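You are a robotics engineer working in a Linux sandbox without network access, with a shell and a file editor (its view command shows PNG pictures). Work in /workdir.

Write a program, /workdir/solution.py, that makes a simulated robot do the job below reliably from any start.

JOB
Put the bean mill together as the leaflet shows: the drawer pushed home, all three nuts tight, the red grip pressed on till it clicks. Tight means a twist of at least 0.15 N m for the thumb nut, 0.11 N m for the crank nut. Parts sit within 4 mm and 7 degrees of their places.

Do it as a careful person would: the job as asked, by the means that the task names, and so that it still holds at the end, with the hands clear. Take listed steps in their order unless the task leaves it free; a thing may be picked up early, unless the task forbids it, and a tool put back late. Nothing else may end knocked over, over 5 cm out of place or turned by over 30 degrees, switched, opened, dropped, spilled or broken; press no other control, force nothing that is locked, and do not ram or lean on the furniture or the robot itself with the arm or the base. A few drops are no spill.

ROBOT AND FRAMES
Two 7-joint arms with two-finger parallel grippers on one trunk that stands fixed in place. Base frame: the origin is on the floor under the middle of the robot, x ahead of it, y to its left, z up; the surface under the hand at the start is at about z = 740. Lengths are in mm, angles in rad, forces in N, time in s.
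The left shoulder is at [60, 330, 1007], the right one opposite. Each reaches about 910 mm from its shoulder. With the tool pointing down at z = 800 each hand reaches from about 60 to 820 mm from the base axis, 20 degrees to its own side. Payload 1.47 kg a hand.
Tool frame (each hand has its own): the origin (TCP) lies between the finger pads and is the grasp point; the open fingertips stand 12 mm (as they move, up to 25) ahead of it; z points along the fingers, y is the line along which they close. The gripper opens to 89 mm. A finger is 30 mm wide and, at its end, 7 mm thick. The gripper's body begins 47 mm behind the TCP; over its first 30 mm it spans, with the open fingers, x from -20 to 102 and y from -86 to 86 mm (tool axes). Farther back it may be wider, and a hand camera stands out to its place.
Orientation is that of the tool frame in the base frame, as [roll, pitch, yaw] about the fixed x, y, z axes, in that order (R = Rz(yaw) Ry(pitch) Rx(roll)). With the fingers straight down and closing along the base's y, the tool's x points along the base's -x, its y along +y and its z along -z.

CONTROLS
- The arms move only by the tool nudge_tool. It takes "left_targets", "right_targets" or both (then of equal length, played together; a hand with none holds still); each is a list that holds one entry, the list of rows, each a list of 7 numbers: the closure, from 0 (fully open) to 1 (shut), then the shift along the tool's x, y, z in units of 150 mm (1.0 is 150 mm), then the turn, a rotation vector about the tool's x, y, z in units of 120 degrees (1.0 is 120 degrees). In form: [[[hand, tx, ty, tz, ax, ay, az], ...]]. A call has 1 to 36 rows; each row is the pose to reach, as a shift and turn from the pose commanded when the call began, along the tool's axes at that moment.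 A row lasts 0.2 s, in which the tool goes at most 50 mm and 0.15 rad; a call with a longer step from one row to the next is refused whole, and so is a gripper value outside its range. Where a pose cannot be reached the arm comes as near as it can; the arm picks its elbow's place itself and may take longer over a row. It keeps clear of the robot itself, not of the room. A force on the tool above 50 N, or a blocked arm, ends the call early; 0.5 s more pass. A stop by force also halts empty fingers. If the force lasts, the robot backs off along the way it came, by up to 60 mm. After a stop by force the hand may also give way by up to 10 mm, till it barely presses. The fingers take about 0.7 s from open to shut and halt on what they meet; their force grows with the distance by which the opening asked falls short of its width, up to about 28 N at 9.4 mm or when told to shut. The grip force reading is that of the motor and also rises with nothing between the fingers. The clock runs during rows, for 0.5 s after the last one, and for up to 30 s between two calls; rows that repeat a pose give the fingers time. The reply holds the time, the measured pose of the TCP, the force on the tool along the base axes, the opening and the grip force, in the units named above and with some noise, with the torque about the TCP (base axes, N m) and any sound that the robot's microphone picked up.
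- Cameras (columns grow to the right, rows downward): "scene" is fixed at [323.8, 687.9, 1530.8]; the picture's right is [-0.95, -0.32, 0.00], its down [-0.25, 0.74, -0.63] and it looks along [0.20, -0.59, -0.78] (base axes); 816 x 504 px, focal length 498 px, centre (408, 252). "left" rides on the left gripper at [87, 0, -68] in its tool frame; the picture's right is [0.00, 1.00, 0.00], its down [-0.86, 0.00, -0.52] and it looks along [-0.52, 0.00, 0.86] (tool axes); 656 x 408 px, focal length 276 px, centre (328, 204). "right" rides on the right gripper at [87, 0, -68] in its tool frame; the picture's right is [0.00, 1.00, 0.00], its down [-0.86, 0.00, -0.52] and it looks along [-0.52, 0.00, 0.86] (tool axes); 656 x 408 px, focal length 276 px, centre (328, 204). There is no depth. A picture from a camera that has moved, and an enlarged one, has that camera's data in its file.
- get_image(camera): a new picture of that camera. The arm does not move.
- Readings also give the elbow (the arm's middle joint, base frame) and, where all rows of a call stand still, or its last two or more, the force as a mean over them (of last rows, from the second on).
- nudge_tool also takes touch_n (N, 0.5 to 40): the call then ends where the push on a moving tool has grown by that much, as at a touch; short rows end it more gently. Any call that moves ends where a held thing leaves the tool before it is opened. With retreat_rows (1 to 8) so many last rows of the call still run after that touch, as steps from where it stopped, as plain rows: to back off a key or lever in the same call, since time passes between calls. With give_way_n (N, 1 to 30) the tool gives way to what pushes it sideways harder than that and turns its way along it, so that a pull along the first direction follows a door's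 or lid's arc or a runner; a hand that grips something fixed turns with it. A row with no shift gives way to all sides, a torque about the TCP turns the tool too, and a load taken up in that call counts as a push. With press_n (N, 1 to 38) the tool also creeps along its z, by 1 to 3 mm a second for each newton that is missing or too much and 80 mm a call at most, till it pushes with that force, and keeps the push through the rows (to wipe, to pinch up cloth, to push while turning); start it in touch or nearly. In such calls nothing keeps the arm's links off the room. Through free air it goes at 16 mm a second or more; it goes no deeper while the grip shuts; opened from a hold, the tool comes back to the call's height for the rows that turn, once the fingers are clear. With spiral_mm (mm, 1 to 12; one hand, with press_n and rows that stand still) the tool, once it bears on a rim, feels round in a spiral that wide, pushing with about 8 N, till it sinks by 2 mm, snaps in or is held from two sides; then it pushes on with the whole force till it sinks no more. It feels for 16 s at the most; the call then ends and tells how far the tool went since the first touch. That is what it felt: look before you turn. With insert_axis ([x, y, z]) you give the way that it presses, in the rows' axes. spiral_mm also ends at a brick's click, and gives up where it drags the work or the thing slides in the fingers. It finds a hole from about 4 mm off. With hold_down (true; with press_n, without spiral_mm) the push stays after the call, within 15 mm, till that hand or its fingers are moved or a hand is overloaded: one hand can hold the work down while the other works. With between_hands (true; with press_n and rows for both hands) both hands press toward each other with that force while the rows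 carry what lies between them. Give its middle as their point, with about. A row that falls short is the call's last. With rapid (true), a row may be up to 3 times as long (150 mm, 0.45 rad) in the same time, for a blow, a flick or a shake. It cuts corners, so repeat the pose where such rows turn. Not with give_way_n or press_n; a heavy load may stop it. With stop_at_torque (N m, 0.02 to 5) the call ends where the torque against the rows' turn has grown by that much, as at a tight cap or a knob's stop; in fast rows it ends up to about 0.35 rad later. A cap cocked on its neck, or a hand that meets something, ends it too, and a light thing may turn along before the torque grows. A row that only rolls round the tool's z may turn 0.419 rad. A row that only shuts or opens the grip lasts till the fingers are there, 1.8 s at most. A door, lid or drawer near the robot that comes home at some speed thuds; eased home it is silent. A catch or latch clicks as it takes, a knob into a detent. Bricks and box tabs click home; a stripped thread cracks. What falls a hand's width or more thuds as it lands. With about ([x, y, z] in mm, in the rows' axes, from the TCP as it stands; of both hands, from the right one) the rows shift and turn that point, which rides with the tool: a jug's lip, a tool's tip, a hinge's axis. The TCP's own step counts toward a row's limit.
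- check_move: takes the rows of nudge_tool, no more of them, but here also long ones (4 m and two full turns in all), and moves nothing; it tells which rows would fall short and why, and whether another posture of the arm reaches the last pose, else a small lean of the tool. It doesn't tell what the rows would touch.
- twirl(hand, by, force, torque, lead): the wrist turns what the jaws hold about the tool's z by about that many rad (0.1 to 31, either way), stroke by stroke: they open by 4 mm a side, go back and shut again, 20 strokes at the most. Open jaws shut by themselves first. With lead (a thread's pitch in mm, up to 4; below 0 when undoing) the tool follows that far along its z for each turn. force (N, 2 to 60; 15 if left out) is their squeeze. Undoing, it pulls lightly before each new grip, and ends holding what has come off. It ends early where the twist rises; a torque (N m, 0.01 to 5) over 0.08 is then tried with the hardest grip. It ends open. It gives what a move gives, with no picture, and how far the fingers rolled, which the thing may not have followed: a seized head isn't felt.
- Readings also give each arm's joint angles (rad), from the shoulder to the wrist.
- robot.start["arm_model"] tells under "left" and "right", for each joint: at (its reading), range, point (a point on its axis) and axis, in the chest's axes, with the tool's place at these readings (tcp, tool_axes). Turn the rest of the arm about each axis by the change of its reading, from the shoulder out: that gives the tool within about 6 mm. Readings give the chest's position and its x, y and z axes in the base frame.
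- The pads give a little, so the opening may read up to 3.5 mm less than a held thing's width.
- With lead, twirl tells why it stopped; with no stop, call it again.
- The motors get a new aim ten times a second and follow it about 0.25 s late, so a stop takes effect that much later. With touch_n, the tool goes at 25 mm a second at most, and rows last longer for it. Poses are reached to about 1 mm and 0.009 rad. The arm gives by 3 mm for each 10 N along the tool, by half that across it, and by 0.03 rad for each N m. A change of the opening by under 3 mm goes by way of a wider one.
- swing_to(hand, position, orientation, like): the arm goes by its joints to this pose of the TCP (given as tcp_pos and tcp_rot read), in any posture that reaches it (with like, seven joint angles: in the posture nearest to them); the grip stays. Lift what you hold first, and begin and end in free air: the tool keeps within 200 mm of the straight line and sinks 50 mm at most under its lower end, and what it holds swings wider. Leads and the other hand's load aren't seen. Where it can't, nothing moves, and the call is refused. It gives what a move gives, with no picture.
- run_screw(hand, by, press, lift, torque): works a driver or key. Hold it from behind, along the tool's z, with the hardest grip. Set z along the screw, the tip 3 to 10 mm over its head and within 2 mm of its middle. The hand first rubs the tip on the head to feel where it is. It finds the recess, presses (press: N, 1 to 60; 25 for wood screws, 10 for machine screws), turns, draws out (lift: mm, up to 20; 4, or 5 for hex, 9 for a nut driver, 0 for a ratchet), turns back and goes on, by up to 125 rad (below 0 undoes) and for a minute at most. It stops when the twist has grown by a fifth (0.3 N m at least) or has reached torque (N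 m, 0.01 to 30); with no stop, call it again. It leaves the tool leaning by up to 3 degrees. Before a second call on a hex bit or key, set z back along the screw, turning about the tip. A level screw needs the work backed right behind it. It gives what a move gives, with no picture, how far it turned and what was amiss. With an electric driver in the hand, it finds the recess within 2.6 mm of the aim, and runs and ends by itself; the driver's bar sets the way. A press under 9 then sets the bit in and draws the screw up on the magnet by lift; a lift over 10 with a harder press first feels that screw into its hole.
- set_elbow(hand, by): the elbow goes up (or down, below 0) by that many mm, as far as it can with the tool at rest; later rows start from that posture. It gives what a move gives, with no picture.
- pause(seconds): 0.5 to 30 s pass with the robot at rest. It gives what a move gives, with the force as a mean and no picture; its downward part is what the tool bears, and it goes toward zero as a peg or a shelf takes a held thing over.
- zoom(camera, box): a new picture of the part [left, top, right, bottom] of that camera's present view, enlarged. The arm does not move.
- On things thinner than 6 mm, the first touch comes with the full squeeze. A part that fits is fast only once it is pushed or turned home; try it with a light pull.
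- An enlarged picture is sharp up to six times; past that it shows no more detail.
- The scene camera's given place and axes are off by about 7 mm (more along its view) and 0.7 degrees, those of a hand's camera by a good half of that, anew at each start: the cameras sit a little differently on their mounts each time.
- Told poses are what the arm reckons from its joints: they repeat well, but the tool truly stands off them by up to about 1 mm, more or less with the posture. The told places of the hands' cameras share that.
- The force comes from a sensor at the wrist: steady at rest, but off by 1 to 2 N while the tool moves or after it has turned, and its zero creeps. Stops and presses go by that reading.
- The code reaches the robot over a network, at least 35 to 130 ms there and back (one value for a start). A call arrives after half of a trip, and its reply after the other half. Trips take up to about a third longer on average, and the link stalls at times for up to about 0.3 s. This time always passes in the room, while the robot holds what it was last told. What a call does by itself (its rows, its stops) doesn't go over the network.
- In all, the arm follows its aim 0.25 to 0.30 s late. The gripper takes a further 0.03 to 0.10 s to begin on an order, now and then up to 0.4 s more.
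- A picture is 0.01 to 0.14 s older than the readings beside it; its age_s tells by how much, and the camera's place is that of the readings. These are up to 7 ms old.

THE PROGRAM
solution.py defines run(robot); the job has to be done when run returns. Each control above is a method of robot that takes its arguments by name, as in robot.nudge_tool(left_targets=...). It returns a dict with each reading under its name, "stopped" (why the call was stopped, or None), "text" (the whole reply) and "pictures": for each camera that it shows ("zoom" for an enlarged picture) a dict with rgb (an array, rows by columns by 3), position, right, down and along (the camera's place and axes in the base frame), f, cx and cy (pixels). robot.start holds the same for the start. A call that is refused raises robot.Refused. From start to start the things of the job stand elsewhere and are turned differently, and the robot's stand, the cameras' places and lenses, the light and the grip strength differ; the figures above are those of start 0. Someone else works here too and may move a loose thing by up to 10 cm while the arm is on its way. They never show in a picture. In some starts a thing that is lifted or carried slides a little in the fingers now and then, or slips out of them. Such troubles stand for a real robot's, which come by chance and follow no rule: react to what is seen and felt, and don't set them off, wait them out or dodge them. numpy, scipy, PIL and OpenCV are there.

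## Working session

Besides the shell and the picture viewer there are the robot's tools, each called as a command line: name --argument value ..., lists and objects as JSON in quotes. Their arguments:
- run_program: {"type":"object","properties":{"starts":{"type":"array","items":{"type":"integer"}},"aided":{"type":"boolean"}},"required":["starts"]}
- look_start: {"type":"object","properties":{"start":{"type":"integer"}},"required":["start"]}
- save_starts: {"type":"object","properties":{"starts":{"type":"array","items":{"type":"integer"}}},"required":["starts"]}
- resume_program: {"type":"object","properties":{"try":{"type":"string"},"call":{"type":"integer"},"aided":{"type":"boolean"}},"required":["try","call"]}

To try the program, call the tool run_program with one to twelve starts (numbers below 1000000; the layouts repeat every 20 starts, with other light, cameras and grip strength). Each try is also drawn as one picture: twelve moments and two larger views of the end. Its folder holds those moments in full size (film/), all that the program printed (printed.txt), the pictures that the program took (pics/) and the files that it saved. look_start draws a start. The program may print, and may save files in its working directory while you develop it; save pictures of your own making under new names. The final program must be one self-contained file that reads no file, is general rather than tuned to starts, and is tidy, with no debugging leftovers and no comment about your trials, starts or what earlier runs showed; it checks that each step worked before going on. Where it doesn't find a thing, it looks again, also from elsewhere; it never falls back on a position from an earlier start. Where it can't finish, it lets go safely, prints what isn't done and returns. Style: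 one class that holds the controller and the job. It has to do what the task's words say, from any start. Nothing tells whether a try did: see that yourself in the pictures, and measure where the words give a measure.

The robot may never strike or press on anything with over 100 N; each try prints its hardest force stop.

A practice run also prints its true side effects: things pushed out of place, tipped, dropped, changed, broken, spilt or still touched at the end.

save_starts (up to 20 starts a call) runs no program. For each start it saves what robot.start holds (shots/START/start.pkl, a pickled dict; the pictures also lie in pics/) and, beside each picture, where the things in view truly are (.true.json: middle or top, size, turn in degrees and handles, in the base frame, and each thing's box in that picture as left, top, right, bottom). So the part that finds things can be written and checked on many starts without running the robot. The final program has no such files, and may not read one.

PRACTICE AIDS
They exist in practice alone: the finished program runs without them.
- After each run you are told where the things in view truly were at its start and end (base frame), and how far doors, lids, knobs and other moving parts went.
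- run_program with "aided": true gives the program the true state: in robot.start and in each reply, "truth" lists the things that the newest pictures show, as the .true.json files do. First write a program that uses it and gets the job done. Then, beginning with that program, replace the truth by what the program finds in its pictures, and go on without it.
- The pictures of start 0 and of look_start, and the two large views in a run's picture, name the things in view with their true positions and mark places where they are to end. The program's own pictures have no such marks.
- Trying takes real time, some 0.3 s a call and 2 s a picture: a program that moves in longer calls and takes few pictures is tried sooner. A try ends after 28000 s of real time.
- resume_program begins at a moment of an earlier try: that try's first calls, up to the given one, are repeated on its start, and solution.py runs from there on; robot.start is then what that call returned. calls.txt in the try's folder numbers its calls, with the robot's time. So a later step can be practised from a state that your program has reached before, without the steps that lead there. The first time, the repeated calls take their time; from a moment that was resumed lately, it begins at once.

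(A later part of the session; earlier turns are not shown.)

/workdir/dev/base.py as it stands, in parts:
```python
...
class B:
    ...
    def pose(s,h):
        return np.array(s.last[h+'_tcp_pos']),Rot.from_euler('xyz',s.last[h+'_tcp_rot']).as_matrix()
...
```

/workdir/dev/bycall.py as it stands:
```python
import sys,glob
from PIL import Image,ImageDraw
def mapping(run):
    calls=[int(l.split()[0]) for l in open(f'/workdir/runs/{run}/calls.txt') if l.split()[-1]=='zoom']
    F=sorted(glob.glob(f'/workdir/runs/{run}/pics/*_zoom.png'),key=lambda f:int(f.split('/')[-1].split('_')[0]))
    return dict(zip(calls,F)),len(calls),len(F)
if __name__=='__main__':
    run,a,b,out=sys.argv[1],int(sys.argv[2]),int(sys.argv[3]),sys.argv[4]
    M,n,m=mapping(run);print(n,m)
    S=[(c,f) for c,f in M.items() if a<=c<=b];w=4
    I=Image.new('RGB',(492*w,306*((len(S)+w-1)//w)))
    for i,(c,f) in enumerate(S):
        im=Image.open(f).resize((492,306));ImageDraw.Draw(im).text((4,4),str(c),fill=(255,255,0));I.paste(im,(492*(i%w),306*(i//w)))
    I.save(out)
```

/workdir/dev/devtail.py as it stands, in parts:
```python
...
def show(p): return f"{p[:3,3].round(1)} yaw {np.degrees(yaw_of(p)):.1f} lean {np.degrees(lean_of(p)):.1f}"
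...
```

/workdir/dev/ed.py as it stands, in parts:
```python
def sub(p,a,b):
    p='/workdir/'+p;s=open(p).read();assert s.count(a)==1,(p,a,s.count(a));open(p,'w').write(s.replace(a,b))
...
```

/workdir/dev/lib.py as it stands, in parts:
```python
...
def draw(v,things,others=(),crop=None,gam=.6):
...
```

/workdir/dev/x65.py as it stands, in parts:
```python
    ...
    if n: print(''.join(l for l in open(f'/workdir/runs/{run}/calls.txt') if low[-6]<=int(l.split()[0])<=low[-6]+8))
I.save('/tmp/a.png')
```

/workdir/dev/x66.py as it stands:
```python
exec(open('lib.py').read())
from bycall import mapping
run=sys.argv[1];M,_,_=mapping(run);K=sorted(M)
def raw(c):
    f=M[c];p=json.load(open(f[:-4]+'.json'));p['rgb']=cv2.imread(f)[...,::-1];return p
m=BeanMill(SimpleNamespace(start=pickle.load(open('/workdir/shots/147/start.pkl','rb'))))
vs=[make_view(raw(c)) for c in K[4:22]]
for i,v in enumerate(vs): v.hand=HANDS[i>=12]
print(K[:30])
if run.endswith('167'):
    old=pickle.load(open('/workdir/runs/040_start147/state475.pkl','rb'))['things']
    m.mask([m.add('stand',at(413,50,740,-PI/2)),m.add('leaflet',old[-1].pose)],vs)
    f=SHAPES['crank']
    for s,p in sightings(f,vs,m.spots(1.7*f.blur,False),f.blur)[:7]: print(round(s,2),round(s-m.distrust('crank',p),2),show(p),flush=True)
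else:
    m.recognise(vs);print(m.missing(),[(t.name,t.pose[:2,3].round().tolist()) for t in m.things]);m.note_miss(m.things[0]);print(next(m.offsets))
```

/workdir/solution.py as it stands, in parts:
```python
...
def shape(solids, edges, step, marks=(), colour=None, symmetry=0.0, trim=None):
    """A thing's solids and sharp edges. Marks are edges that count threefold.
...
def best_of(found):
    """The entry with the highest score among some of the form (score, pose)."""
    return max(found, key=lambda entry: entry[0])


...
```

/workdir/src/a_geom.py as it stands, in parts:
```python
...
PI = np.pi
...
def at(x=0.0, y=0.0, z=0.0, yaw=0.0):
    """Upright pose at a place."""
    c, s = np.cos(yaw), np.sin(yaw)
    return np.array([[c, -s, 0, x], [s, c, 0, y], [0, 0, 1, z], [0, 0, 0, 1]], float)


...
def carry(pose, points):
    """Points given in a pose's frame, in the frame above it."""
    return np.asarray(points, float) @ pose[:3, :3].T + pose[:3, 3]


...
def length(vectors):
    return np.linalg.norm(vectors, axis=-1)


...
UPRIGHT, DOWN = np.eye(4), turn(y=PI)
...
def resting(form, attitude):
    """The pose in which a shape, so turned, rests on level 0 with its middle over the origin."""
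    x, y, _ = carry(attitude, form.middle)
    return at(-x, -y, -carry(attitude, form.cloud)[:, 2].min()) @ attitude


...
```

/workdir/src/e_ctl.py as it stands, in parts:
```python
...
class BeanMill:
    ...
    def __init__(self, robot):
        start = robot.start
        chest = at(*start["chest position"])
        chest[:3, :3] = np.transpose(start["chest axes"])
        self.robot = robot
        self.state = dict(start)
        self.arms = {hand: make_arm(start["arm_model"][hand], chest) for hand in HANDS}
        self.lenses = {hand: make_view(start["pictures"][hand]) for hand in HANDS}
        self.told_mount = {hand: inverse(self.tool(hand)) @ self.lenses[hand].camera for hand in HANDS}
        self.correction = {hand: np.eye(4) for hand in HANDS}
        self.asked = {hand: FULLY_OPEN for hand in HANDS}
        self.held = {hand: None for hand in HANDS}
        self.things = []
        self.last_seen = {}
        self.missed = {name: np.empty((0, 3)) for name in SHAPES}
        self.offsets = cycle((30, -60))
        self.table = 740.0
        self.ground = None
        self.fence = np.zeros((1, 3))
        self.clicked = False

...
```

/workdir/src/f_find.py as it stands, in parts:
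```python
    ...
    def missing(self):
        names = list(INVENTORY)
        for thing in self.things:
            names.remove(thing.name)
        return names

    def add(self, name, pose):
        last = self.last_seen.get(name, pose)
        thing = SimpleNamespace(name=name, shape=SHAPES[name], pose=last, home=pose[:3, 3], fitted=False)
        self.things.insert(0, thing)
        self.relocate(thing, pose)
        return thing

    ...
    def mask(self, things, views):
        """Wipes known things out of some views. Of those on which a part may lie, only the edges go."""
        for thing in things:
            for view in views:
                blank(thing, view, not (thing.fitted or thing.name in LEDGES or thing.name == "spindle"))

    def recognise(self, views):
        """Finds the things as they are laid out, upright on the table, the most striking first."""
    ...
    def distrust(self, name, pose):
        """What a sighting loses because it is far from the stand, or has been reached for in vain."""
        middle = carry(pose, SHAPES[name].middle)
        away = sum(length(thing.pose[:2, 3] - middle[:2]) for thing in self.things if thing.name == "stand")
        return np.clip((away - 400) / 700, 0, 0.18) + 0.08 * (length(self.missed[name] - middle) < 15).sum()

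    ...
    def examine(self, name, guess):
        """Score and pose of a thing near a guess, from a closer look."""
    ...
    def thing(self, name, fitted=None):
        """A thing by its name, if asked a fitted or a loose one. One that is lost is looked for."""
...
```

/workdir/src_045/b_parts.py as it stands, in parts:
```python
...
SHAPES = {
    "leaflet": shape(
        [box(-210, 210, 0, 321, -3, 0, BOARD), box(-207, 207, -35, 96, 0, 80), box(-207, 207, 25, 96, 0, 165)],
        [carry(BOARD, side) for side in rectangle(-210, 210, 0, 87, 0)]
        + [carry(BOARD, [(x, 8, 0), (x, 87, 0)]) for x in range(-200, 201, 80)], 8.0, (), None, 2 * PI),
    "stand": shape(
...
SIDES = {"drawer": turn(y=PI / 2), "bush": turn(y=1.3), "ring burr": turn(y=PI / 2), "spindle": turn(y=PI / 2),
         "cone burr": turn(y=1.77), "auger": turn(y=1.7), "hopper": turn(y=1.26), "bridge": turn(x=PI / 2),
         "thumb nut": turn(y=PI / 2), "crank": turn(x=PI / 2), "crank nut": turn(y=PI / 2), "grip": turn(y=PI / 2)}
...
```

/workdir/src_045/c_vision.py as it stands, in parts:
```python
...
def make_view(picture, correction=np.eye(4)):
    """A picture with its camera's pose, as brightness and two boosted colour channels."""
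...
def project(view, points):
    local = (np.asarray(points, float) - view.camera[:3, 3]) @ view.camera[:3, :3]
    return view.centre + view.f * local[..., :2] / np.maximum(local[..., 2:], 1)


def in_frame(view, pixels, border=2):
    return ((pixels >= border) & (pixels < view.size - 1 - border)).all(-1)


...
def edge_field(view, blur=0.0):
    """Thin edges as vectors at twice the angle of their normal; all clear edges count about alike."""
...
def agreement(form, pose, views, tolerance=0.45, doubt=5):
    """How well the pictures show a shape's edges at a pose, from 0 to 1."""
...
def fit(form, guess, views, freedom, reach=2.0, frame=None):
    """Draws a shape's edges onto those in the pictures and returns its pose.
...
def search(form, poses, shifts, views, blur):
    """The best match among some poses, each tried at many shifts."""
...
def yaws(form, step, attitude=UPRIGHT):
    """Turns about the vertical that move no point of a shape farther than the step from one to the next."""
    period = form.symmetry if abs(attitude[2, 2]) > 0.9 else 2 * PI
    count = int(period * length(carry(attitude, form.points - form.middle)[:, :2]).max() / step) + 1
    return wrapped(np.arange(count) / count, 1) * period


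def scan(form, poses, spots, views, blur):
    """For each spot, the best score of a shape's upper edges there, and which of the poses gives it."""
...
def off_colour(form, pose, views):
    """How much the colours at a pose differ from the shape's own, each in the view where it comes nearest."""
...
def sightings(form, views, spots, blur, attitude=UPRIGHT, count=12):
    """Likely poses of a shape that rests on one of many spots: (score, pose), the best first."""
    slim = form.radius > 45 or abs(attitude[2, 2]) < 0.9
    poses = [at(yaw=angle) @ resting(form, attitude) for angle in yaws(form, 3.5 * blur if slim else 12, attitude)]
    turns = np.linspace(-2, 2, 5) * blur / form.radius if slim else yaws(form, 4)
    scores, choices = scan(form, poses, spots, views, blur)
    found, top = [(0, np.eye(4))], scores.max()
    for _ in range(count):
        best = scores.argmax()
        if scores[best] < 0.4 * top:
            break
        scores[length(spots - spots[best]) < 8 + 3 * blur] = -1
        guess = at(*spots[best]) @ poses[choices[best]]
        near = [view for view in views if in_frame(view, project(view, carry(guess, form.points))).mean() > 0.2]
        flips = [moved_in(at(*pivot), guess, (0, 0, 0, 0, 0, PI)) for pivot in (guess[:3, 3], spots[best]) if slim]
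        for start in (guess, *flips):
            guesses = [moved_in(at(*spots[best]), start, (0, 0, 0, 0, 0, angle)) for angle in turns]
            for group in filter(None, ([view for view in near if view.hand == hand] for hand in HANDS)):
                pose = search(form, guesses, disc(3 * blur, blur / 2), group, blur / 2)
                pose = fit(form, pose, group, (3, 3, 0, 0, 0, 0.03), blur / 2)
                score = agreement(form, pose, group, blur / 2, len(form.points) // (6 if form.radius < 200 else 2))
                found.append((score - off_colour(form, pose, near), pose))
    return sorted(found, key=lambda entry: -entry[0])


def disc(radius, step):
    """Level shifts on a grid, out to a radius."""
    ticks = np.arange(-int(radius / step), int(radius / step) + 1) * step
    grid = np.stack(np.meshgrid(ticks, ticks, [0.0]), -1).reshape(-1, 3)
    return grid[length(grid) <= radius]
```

```bash
cd /workdir/dev; cat > x67.py <<'E'
exec(open('x66.py').read().split('if run.ends')[0])
name=sys.argv[2];f=SHAPES[name]
if name=='crank':
    P=at(316,-246,740,np.radians(61))@at(-37);ims=[]
    for v in vs:
        if in_frame(v,project(v,carry(P,f.points))).mean()>.5:
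            p=fit(f,search(f,[P],disc(10,1),[v],1),[v],(3,3,0,0,0,.03),1);print(v.hand,round(agreement(f,p,[v],1,len(f.points)//6),2),round(off_colour(f,p,[v]),2));ims.append(draw(v,[],gam=1))
    cv2.imwrite('/tmp/a.png',np.hstack(ims[:3]))
    m.recognise(vs);print(m.missing(),[(t.name,t.pose[:2,3].round().tolist()) for t in m.things])
else:
    P=np.array([575,311,759.]);ims=[]
    for c in K[45:]:
        p=json.load(open(M[c][:-4]+'.json'));d=P-p['position'];z=d@p['along'];u=int(p['cx']+p['f']*(d@p['right'])/z);w=int(p['cy']+p['f']*(d@p['down'])/z)
        if z>0 and 40<u<616 and 40<w<368:
            print(c,round(p['f']),u,w,end='; ');im=cv2.resize(cv2.imread(M[c]),(328,204));cv2.putText(im,str(c),(4,16),0,.5,(0,255,255));ims.append(im)
    cv2.imwrite('/tmp/b.png',np.hstack(ims[:6]))
E
export OMP_NUM_THREADS=1; (timeout 55 python3 x67.py 045_start167 crank > /tmp/o1.txt 2>&1 & timeout 55 python3 x67.py 045_start169 auger > /tmp/o2.txt 2>&1; wait); tail -n +2 /tmp/o1.txt /tmp/o2.txt
```

```text
==> /tmp/o1.txt <==
left 0.51 0.0
right 0.45 0.0
['bridge', 'auger', 'grip', 'crank', 'crank nut'] [('thumb nut', [429.0, -313.0]), ('thumb nut', [528.0, 18.0]), ('bush', [510.0, 147.0]), ('cone burr', [282.0, 173.0]), ('ring burr', [384.0, 333.0]), ('drawer', [255.0, 317.0]), ('spindle', [464.0, -127.0]), ('block', [464.0, -127.0]), ('hopper', [497.0, 233.0]), ('stand', [419.0, 48.0]), ('leaflet', [673.0, 27.0])]

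==> /tmp/o2.txt <==
199 1657 294 191; 201 1656 296 188; 203 1657 293 186; 214 660 116 136; 215 658 562 138; 224 664 183 137; 247 1656 285 185; 249 1657 283 183; 251 1656 284 179; 253 1656 291 241; 255 1657 297 245; 257 1657 300 246; 269 660 418 137; 278 660 41 136; 300 1657 288 195; 302 1657 287 192; 304 1656 288 185; 389 659 116 135; 390 659 561 138; 399 658 183 137; 516 660 116 135; 517 658 561 138; 526 657 182 137; 571 660 421 137; 580 658 41 137; 
```

View /tmp/a.png

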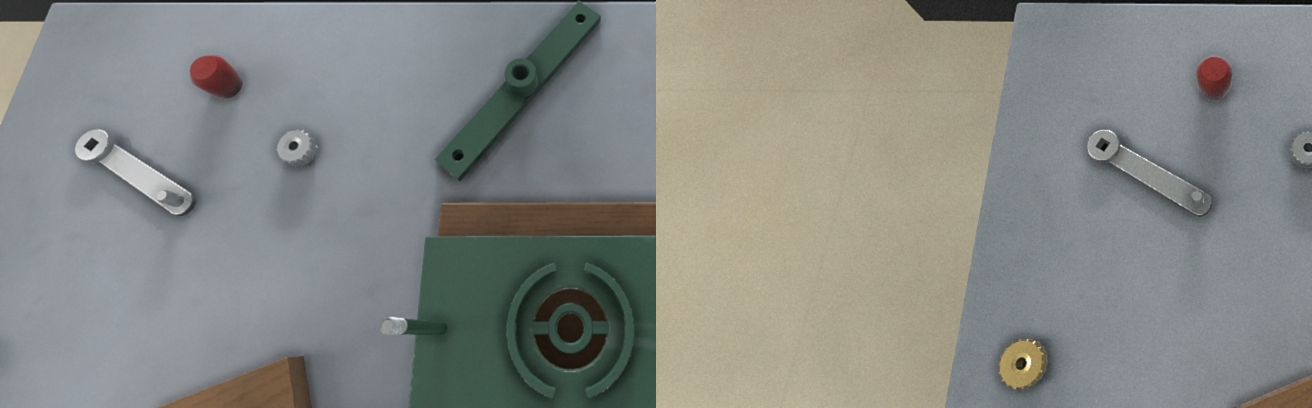

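View /tmp/b.png

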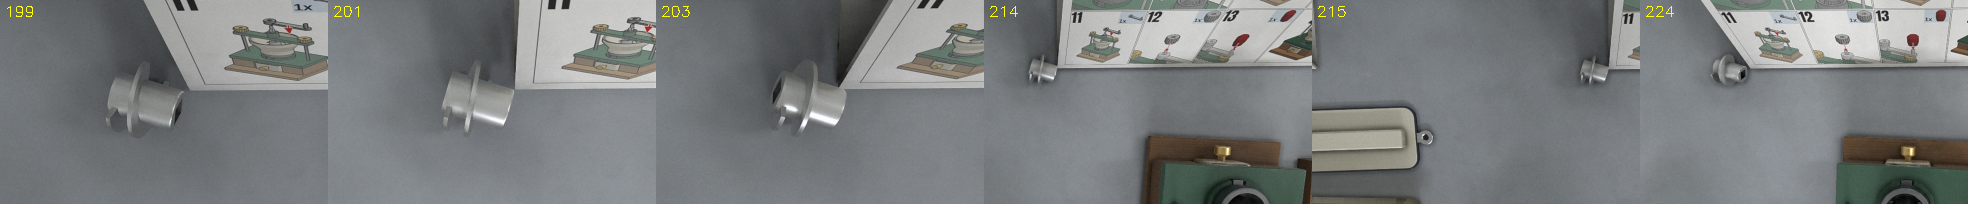

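```bash
cd /workdir/dev; cat > x68.py <<'E'
exec(open('x66.py').read().split('if run.ends')[0])
name=sys.argv[2];f=SHAPES[name]
if name=='crank':
    spots=m.spots(1.7*f.blur,False);poses=[at(yaw=np.radians(61))@resting(f,UPRIGHT),resting(f,UPRIGHT)]
    for i,v in enumerate(vs):
        s,_=scan(f,poses,spots,[v],f.blur);F=edge_field(v);print(i,round(v.f),v.camera[:3,3].round(),np.isnan(s).sum(),np.nanmax(s).round(2),spots[s.argmax()].round(),np.isnan(F).sum(),np.abs(F).max().round(2))
    s,_=scan(f,poses,spots,vs,f.blur);print(s.max(),spots[s.argmax()])
    print([(round(a,2),p[:2,3].round().tolist()) for a,p in sightings(f,vs,spots,f.blur)[:5]])
else:
    m.add('leaflet',at(678,84,740,np.radians(-89)))
    for cs in ([199,201,203],[300,302,304]):
        V=[make_view(raw(c)) for c in cs]
        for v in V: v.hand='left'
        m.views_of=lambda *a:V
        g=at(575,311,740,PI/2)@resting(f,SIDES[name]);s,p=m.examine(name,g);print(round(s,2),show(p),agreement(f,p,V,.6),off_colour(f,p,V),flush=True)
E
export OMP_NUM_THREADS=1; (timeout 45 python3 x68.py 045_start167 crank > /tmp/o1.txt 2>&1 & timeout 45 python3 x68.py 045_start169 auger > /tmp/o2.txt 2>&1; wait); tail -n +2 /tmp/o1.txt /tmp/o2.txt; grep -A4 "^def unit" ../src/a_geom.py
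```

```text
==> /tmp/o1.txt <==
0 600 [ 420.  291. 1161.] 0 0.44 [415. 123. 740.] 0 1.0
1 603 [ 420.  291. 1161.] 0 0.29 [363. 556. 740.] 0 0.99
2 646 [ 521.  290. 1183.] 0 0.49 [418. 123. 740.] 0 1.0
3 647 [ 521.  290. 1183.] 0 0.24 [618. 230. 740.] 0 1.0
4 618 [ 640.  290. 1190.] 0 0.23 [641. 230. 740.] 0 1.0
5 618 [ 640.  290. 1190.] 0 0.23 [638. 246. 740.] 0 0.99
6 617 [ 641.   50. 1188.] 0 0.13 [705.  94. 740.] 0 1.0
7 619 [ 641.   50. 1188.] 0 0.18 [851. 317. 740.] 0 1.0
8 645 [ 522.   50. 1183.] 0 0.18 [463.  -6. 740.] 0 1.0
9 645 [ 522.   50. 1183.] 0 0.19 [463.  10. 740.] 0 1.0
10 599 [ 421.   50. 1161.] 0 0.3 [ 321. -258.  740.] 0 1.0
11 601 [ 421.   50. 1161.] 0 0.18 [412.  10. 740.] 0 1.0
12 611 [ 420. -191. 1161.] 0 0.29 [ 315. -248.  740.] 0 1.0
13 618 [ 420. -191. 1161.] 0 0.3 [402. -32. 740.] 0 1.0
14 658 [ 520. -190. 1183.] 0 0.31 [ 615. -174.  740.] 0 0.99
15 658 [ 520. -190. 1183.] 0 0.34 [405. -19. 740.] 0 0.99
16 627 [ 640. -190. 1190.] 0 0.28 [ 638. -171.  740.] 0 0.99
17 629 [ 640. -190. 1190.] 0 0.26 [ 638. -171.  740.] 0 1.0
0.28522825 [363.15 556.09 740.  ]
[(0.36, [460.0, 8.0]), (np.float64(0.35), [460.0, -22.0]), (0.35, [462.0, 83.0]), (0.33, [460.0, -33.0]), (0.32, [461.0, 74.0])]

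==> /tmp/o2.txt <==
0.18 [570.2 294.4 764.1] yaw 164.3 lean 89.1 0.25638558429015 0.0
0.21 [570.1 294.4 763. ] yaw 165.8 lean 88.8 0.2883509781851527 0.0
def unit(vectors):
    return vectors / (length(vectors)[..., None] + 1e-12)


UPRIGHT, DOWN = np.eye(4), turn(y=PI)
```

```bash
cd /workdir/dev; cat > x69.py <<'E'
exec(open('x66.py').read().split('if run.ends')[0])
f=SHAPES['crank']
m.mask([m.add('stand',at(413,50,740,-PI/2)),m.add('leaflet',at(668,31,740,-PI/2))],vs)
spots=m.spots(1.7*f.blur,False);poses=[at(yaw=a)@resting(f,UPRIGHT) for a in yaws(f,3.5*f.blur)[::4]]
s,ch=scan(f,poses,spots,vs,f.blur);print(np.isnan(s).sum(),np.nanmax(s),spots[s.argmax()],(s>.4*np.nanmax(s)).sum())
for i,v in enumerate(vs):
    s,_=scan(f,poses[:3],spots,[v],f.blur);print(i,np.isnan(s).sum(),np.nanmax(s).round(2),spots[s.argmax()].round(),v.free.mean().round(2),v.free.max(),{k:(int(np.isnan(F).sum()),round(float(np.nanmax(np.abs(F))),2)) for k,F in v.fields.items()})
E
timeout 45 python3 x69.py 045_start167 | tail -n +2
```

```text
0 0.5550092 [175.84   3.82 740.  ] 1228
0 0 0.21 [208. 336. 740.] 0.93 1 {0: (0, 1.0), 3.0: (0, 1.72)}
1 0 0.29 [363. 556. 740.] 1.0 1 {0: (0, 0.99), 3.0: (0, 1.94)}
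2 0 0.17 [534. 198. 740.] 0.67 1 {0: (0, 1.0), 3.0: (0, 1.58)}
3 0 0.2 [447. 227. 740.] 0.98 1 {0: (0, 1.0), 3.0: (0, 1.64)}
4 0 0.14 [844. 246. 740.] 0.33 1 {0: (0, 0.98), 3.0: (0, 1.74)}
5 0 0.16 [848. 243. 740.] 0.94 1 {0: (0, 0.99), 3.0: (0, 1.8)}
6 0 0.04 [ 725. -280.  740.] 0.04 1 {0: (0, 0.99), 3.0: (0, 1.23)}
7 0 0.15 [741. 417. 740.] 0.1 1 {0: (0, 1.0), 3.0: (0, 1.14)}
8 0 0.13 [ 447. -103.  740.] 0.67 1 {0: (0, 0.99), 3.0: (0, 1.65)}
9 0 0.18 [521. 223. 740.] 0.71 1 {0: (0, 1.0), 3.0: (0, 1.72)}
10 0 0.3 [ 321. -255.  740.] 0.95 1 {0: (0, 1.0), 3.0: (0, 1.76)}
11 0 0.16 [195. 343. 740.] 0.95 1 {0: (0, 1.0), 3.0: (0, 1.87)}
12 0 0.29 [ 315. -248.  740.] 1.0 1 {0: (0, 1.0), 3.0: (0, 1.92)}
13 0 0.21 [ 315. -245.  740.] 0.91 1 {0: (0, 1.0), 3.0: (0, 1.63)}
14 0 0.16 [ 421. -351.  740.] 0.95 1 {0: (0, 0.99), 3.0: (0, 1.34)}
15 0 0.12 [528. 185. 740.] 0.66 1 {0: (0, 0.99), 3.0: (0, 1.12)}
16 0 0.16 [ 644. -351.  740.] 0.84 1 {0: (0, 0.99), 3.0: (0, 1.52)}
17 0 0.11 [ 693. -190.  740.] 0.23 1 {0: (0, 0.98), 3.0: (0, 1.29)}
```

```bash
cd /workdir/dev; python3 - <<'E'
from ed import sub
sub('src/c_vision.py','''    found, top = [(0, np.eye(4))], scores.max()
''','''    scores *= np.any([in_frame(view, project(view, spots + (0, 0, 10)), 8) for view in views], axis=0)
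    found, top = [(0, np.eye(4))], scores.max()
''')
E
cd ..; ./build.sh; cp solution.py final_046.py; cd dev; sed -i "s/if run.endswith('167'):/if run.endswith('xxx'):/" x66.py
export OMP_NUM_THREADS=1; (timeout 70 python3 x66.py 045_start167 > /tmp/o1.txt 2>&1 & timeout 70 python3 x66.py 045_start174 > /tmp/o2.txt 2>&1; wait); tail -n +2 /tmp/o1.txt /tmp/o2.txt
```

```text
2088 solution.py
==> /tmp/o1.txt <==
['auger', 'crank'] [('crank nut', [300.0, -139.0]), ('thumb nut', [429.0, -313.0]), ('thumb nut', [528.0, 18.0]), ('bush', [510.0, 147.0]), ('grip', [255.0, -210.0]), ('cone burr', [282.0, 173.0]), ('ring burr', [384.0, 333.0]), ('drawer', [255.0, 317.0]), ('bridge', [253.0, 15.0]), ('spindle', [464.0, -127.0]), ('block', [464.0, -127.0]), ('hopper', [497.0, 233.0]), ('stand', [419.0, 48.0]), ('leaflet', [673.0, 27.0])]
30

==> /tmp/o2.txt <==
[] [('crank nut', [208.0, -162.0]), ('crank', [377.0, -204.0]), ('thumb nut', [236.0, -317.0]), ('thumb nut', [391.0, -269.0]), ('bush', [489.0, -89.0]), ('grip', [233.0, -105.0]), ('auger', [521.0, 46.0]), ('cone burr', [352.0, 360.0]), ('ring burr', [449.0, 251.0]), ('drawer', [258.0, 210.0]), ('bridge', [260.0, 21.0]), ('spindle', [498.0, -191.0]), ('block', [498.0, -191.0]), ('hopper', [631.0, 333.0]), ('stand', [398.0, 26.0]), ('leaflet', [674.0, 1.0])]
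30
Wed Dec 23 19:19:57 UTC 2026
```

```bash
cd /workdir/dev; cat > x70.py <<'E'
exec(open('x66.py').read().split('if run.ends')[0])
f=SHAPES[sys.argv[2]]
m.mask([m.add('stand',at(413,50,740,-PI/2)),m.add('leaflet',at(668,31,740,-PI/2))],vs)
o=scan
def scan(form,poses,spots,views,blur):
    s,c=o(form,poses,spots,views,blur);t=s*np.any([in_frame(view, project(view, spots + (0, 0, 10)), 8) for view in views], axis=0)
    for _ in range(22):
        b=t.argmax();print(round(float(t[b]),2),spots[b,:2].round().tolist(),end='; ');t[length(spots-spots[b])<8+3*blur]=-1
    return s,c
print('\n',[(round(float(a),2),p[:2,3].round().tolist()) for a,p in sightings(f,vs,m.spots(1.7*f.blur,False),f.blur)[:5]])
E
export OMP_NUM_THREADS=1; (timeout 45 python3 x70.py 045_start167 crank > /tmp/o1.txt 2>&1 & timeout 45 python3 x70.py 045_start167 "cone burr" > /tmp/o2.txt 2>&1; wait); tail -n +2 /tmp/o1.txt /tmp/o2.txt
```

```text
==> /tmp/o1.txt <==
0.46 [328.0, 566.0]; 0.44 [328.0, 588.0]; 0.4 [211.0, 304.0]; 0.39 [796.0, 246.0]; 0.38 [328.0, 546.0]; 0.34 [224.0, 298.0]; 0.34 [796.0, 223.0]; 0.33 [796.0, 262.0]; 0.33 [402.0, 540.0]; 0.33 [418.0, 598.0]; 0.33 [696.0, -403.0]; 0.32 [496.0, -142.0]; 0.32 [195.0, 330.0]; 0.32 [228.0, 59.0]; 0.32 [402.0, 592.0]; 0.31 [809.0, 353.0]; 0.31 [402.0, 559.0]; 0.31 [418.0, 579.0]; 0.31 [696.0, -468.0]; 0.31 [253.0, 39.0]; 0.31 [696.0, -448.0]; 0.31 [696.0, -429.0]; 
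 [(0.35, [697.0, -367.0]), (0.34, [696.0, -444.0]), (0.21, [262.0, 281.0]), (0.2, [402.0, 508.0]), (0.2, [402.0, 582.0])]

==> /tmp/o2.txt <==
0.24 [349.0, 212.0]; 0.23 [530.0, 18.0]; 0.22 [430.0, -316.0]; 0.2 [513.0, 144.0]; 0.19 [255.0, 11.0]; 0.19 [244.0, 503.0]; 0.19 [281.0, 171.0]; 0.19 [384.0, 335.0]; 0.18 [257.0, 494.0]; 0.17 [392.0, 542.0]; 0.17 [786.0, 236.0]; 0.16 [392.0, 326.0]; 0.16 [493.0, 236.0]; 0.15 [392.0, 514.0]; 0.15 [301.0, -137.0]; 0.14 [307.0, 289.0]; 0.14 [248.0, -205.0]; 0.14 [395.0, 592.0]; 0.14 [489.0, 527.0]; 0.13 [349.0, 542.0]; 0.13 [338.0, -216.0]; 0.13 [377.0, 324.0]; 
 [(0.3, [282.0, 173.0]), (0.3, [349.0, 213.0]), (0.25, [282.0, 172.0]), (0.16, [384.0, 334.0]), (0.11, [786.0, 235.0])]
```

```bash
cd /workdir; cmp solution.py final_046.py && echo same046; grep -n -A24 "^def sightings" src/c_vision.py; grep -n -A16 "def recognise" src/f_find.py
```

```text
same046
252:def sightings(form, views, spots, blur, attitude=UPRIGHT, count=12):
253-    """Likely poses of a shape that rests on one of many spots: (score, pose), the best first."""
254-    slim = form.radius > 45 or abs(attitude[2, 2]) < 0.9
255-    poses = [at(yaw=angle) @ resting(form, attitude) for angle in yaws(form, 3.5 * blur if slim else 12, attitude)]
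256-    turns = np.linspace(-2, 2, 5) * blur / form.radius if slim else yaws(form, 4)
257-    scores, choices = scan(form, poses, spots, views, blur)
258-    scores *= np.any([in_frame(view, project(view, spots + (0, 0, 10)), 8) for view in views], axis=0)
259-    found, top = [(0, np.eye(4))], scores.max()
260-    for _ in range(count):
261-        best = scores.argmax()
262-        if scores[best] < 0.4 * top:
263-            break
264-        scores[length(spots - spots[best]) < 8 + 3 * blur] = -1
265-        guess = at(*spots[best]) @ poses[choices[best]]
266-        near = [view for view in views if in_frame(view, project(view, carry(guess, form.points))).mean() > 0.2]
267-        flips = [moved_in(at(*pivot), guess, (0, 0, 0, 0, 0, PI)) for pivot in (guess[:3, 3], spots[best]) if slim]
268-        for start in (guess, *flips):
269-            guesses = [moved_in(at(*spots[best]), start, (0, 0, 0, 0, 0, angle)) for angle in turns]
270-            for group in filter(None, ([view for view in near if view.hand == hand] for hand in HANDS)):
271-                pose = search(form, guesses, disc(3 * blur, blur / 2), group, blur / 2)
272-                pose = fit(form, pose, group, (3, 3, 0, 0, 0, 0.03), blur / 2)
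273-                score = agreement(form, pose, group, blur / 2, len(form.points) // (6 if form.radius < 200 else 2))
274-                found.append((score - off_colour(form, pose, near), pose))
275-    return sorted(found, key=lambda entry: -entry[0])
276-
80:    def recognise(self, views):
81-        """Finds the things as they are laid out, upright on the table, the most striking first."""
82-        for name in self.missing():
83-            form = SHAPES[name]
84-            if name == "spindle":
85-                holes = [raised(thing.pose, 4) for thing in self.things if thing.name == "block"]
86-                score, pose = (1, holes[0]) if holes else (0, None)
87-            else:
88-                found = sightings(form, views, self.spots(1.7 * form.blur, False), form.blur)
89-                score, pose = best_of([(score - self.distrust(name, pose), pose) for score, pose in found])
90-            if score > 0.25:
91-                self.mask([self.add(name, pose)], views)
92-
93-    def distrust(self, name, pose):
94-        """What a sighting loses because it is far from the stand, or has been reached for in vain."""
95-        middle = carry(pose, SHAPES[name].middle)
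96-        away = sum(length(thing.pose[:2, 3] - middle[:2]) for thing in self.things if thing.name == "stand")
```

```bash
cd /workdir/dev; python3 - <<'E'
from ed import sub
sub('src/f_find.py','''                found = sightings(form, views, self.spots(1.7 * form.blur, False), form.blur)
                score, pose = best_of([(score - self.distrust(name, pose), pose) for score, pose in found])
''','''                spots = self.spots(1.7 * form.blur, False)
                score, pose = sightings(form, views, spots[self.from_stand(spots) < 440], form.blur)[0]
''')
sub('src/f_find.py','''    def recognise(self, views):
        """Finds the things as they are laid out, upright on the table, the most striking first."""
''','''    def from_stand(self, points):
        """Level distances of some points from the stand; zeros as long as that is not found."""
        stands = [thing.pose[:2, 3] for thing in self.things if thing.name == "stand"]
        return length(points[..., :2] - stands[0]) if stands else np.zeros(points.shape[:-1])

    def recognise(self, views):
        """Finds the things as they are laid out, upright and around the stand, the most striking first."""
''')
sub('src/f_find.py','''        away = sum(length(thing.pose[:2, 3] - middle[:2]) for thing in self.things if thing.name == "stand")
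        return np.clip((away - 400) / 700, 0, 0.18) + 0.08''','''        remote = np.clip((self.from_stand(middle) - 400) / 700, 0, 0.18)
        return remote + 0.08''')
E
cd ..; ./build.sh; awk 'length>120' solution.py; cp solution.py final_046.py; cd dev; echo "print(m.distrust('crank',at(400,580,740)),m.distrust('crank',at(400,0,740)))" >> x66.py
export OMP_NUM_THREADS=1; (timeout 50 python3 x66.py 045_start167 > /tmp/o1.txt 2>&1 & timeout 50 python3 x66.py 045_start174 > /tmp/o2.txt 2>&1; wait); tail -n +2 /tmp/o1.txt /tmp/o2.txt; for r in ../runs/045_*; do date -r $r/printed.txt +%H:%M; done | xargs
```

```text
2093 solution.py
==> /tmp/o1.txt <==
['auger'] [('crank nut', [300.0, -139.0]), ('crank', [296.0, -280.0]), ('thumb nut', [429.0, -313.0]), ('thumb nut', [528.0, 18.0]), ('bush', [510.0, 147.0]), ('grip', [255.0, -210.0]), ('cone burr', [282.0, 173.0]), ('ring burr', [384.0, 333.0]), ('drawer', [255.0, 317.0]), ('bridge', [253.0, 15.0]), ('spindle', [464.0, -127.0]), ('block', [464.0, -127.0]), ('hopper', [497.0, 233.0]), ('stand', [419.0, 48.0]), ('leaflet', [673.0, 27.0])]
30
0.18 0.0

==> /tmp/o2.txt <==
[] [('crank nut', [208.0, -162.0]), ('crank', [377.0, -204.0]), ('thumb nut', [236.0, -317.0]), ('thumb nut', [391.0, -269.0]), ('bush', [489.0, -89.0]), ('grip', [233.0, -105.0]), ('auger', [521.0, 46.0]), ('cone burr', [352.0, 360.0]), ('ring burr', [449.0, 251.0]), ('drawer', [258.0, 210.0]), ('bridge', [260.0, 21.0]), ('spindle', [498.0, -191.0]), ('block', [498.0, -191.0]), ('hopper', [631.0, 333.0]), ('stand', [398.0, 26.0]), ('leaflet', [674.0, 1.0])]
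30
0.18 0.0
18:56 18:54 18:49 19:02 18:53 18:53 18:55 19:13 19:01 19:03
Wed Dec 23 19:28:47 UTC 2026
```

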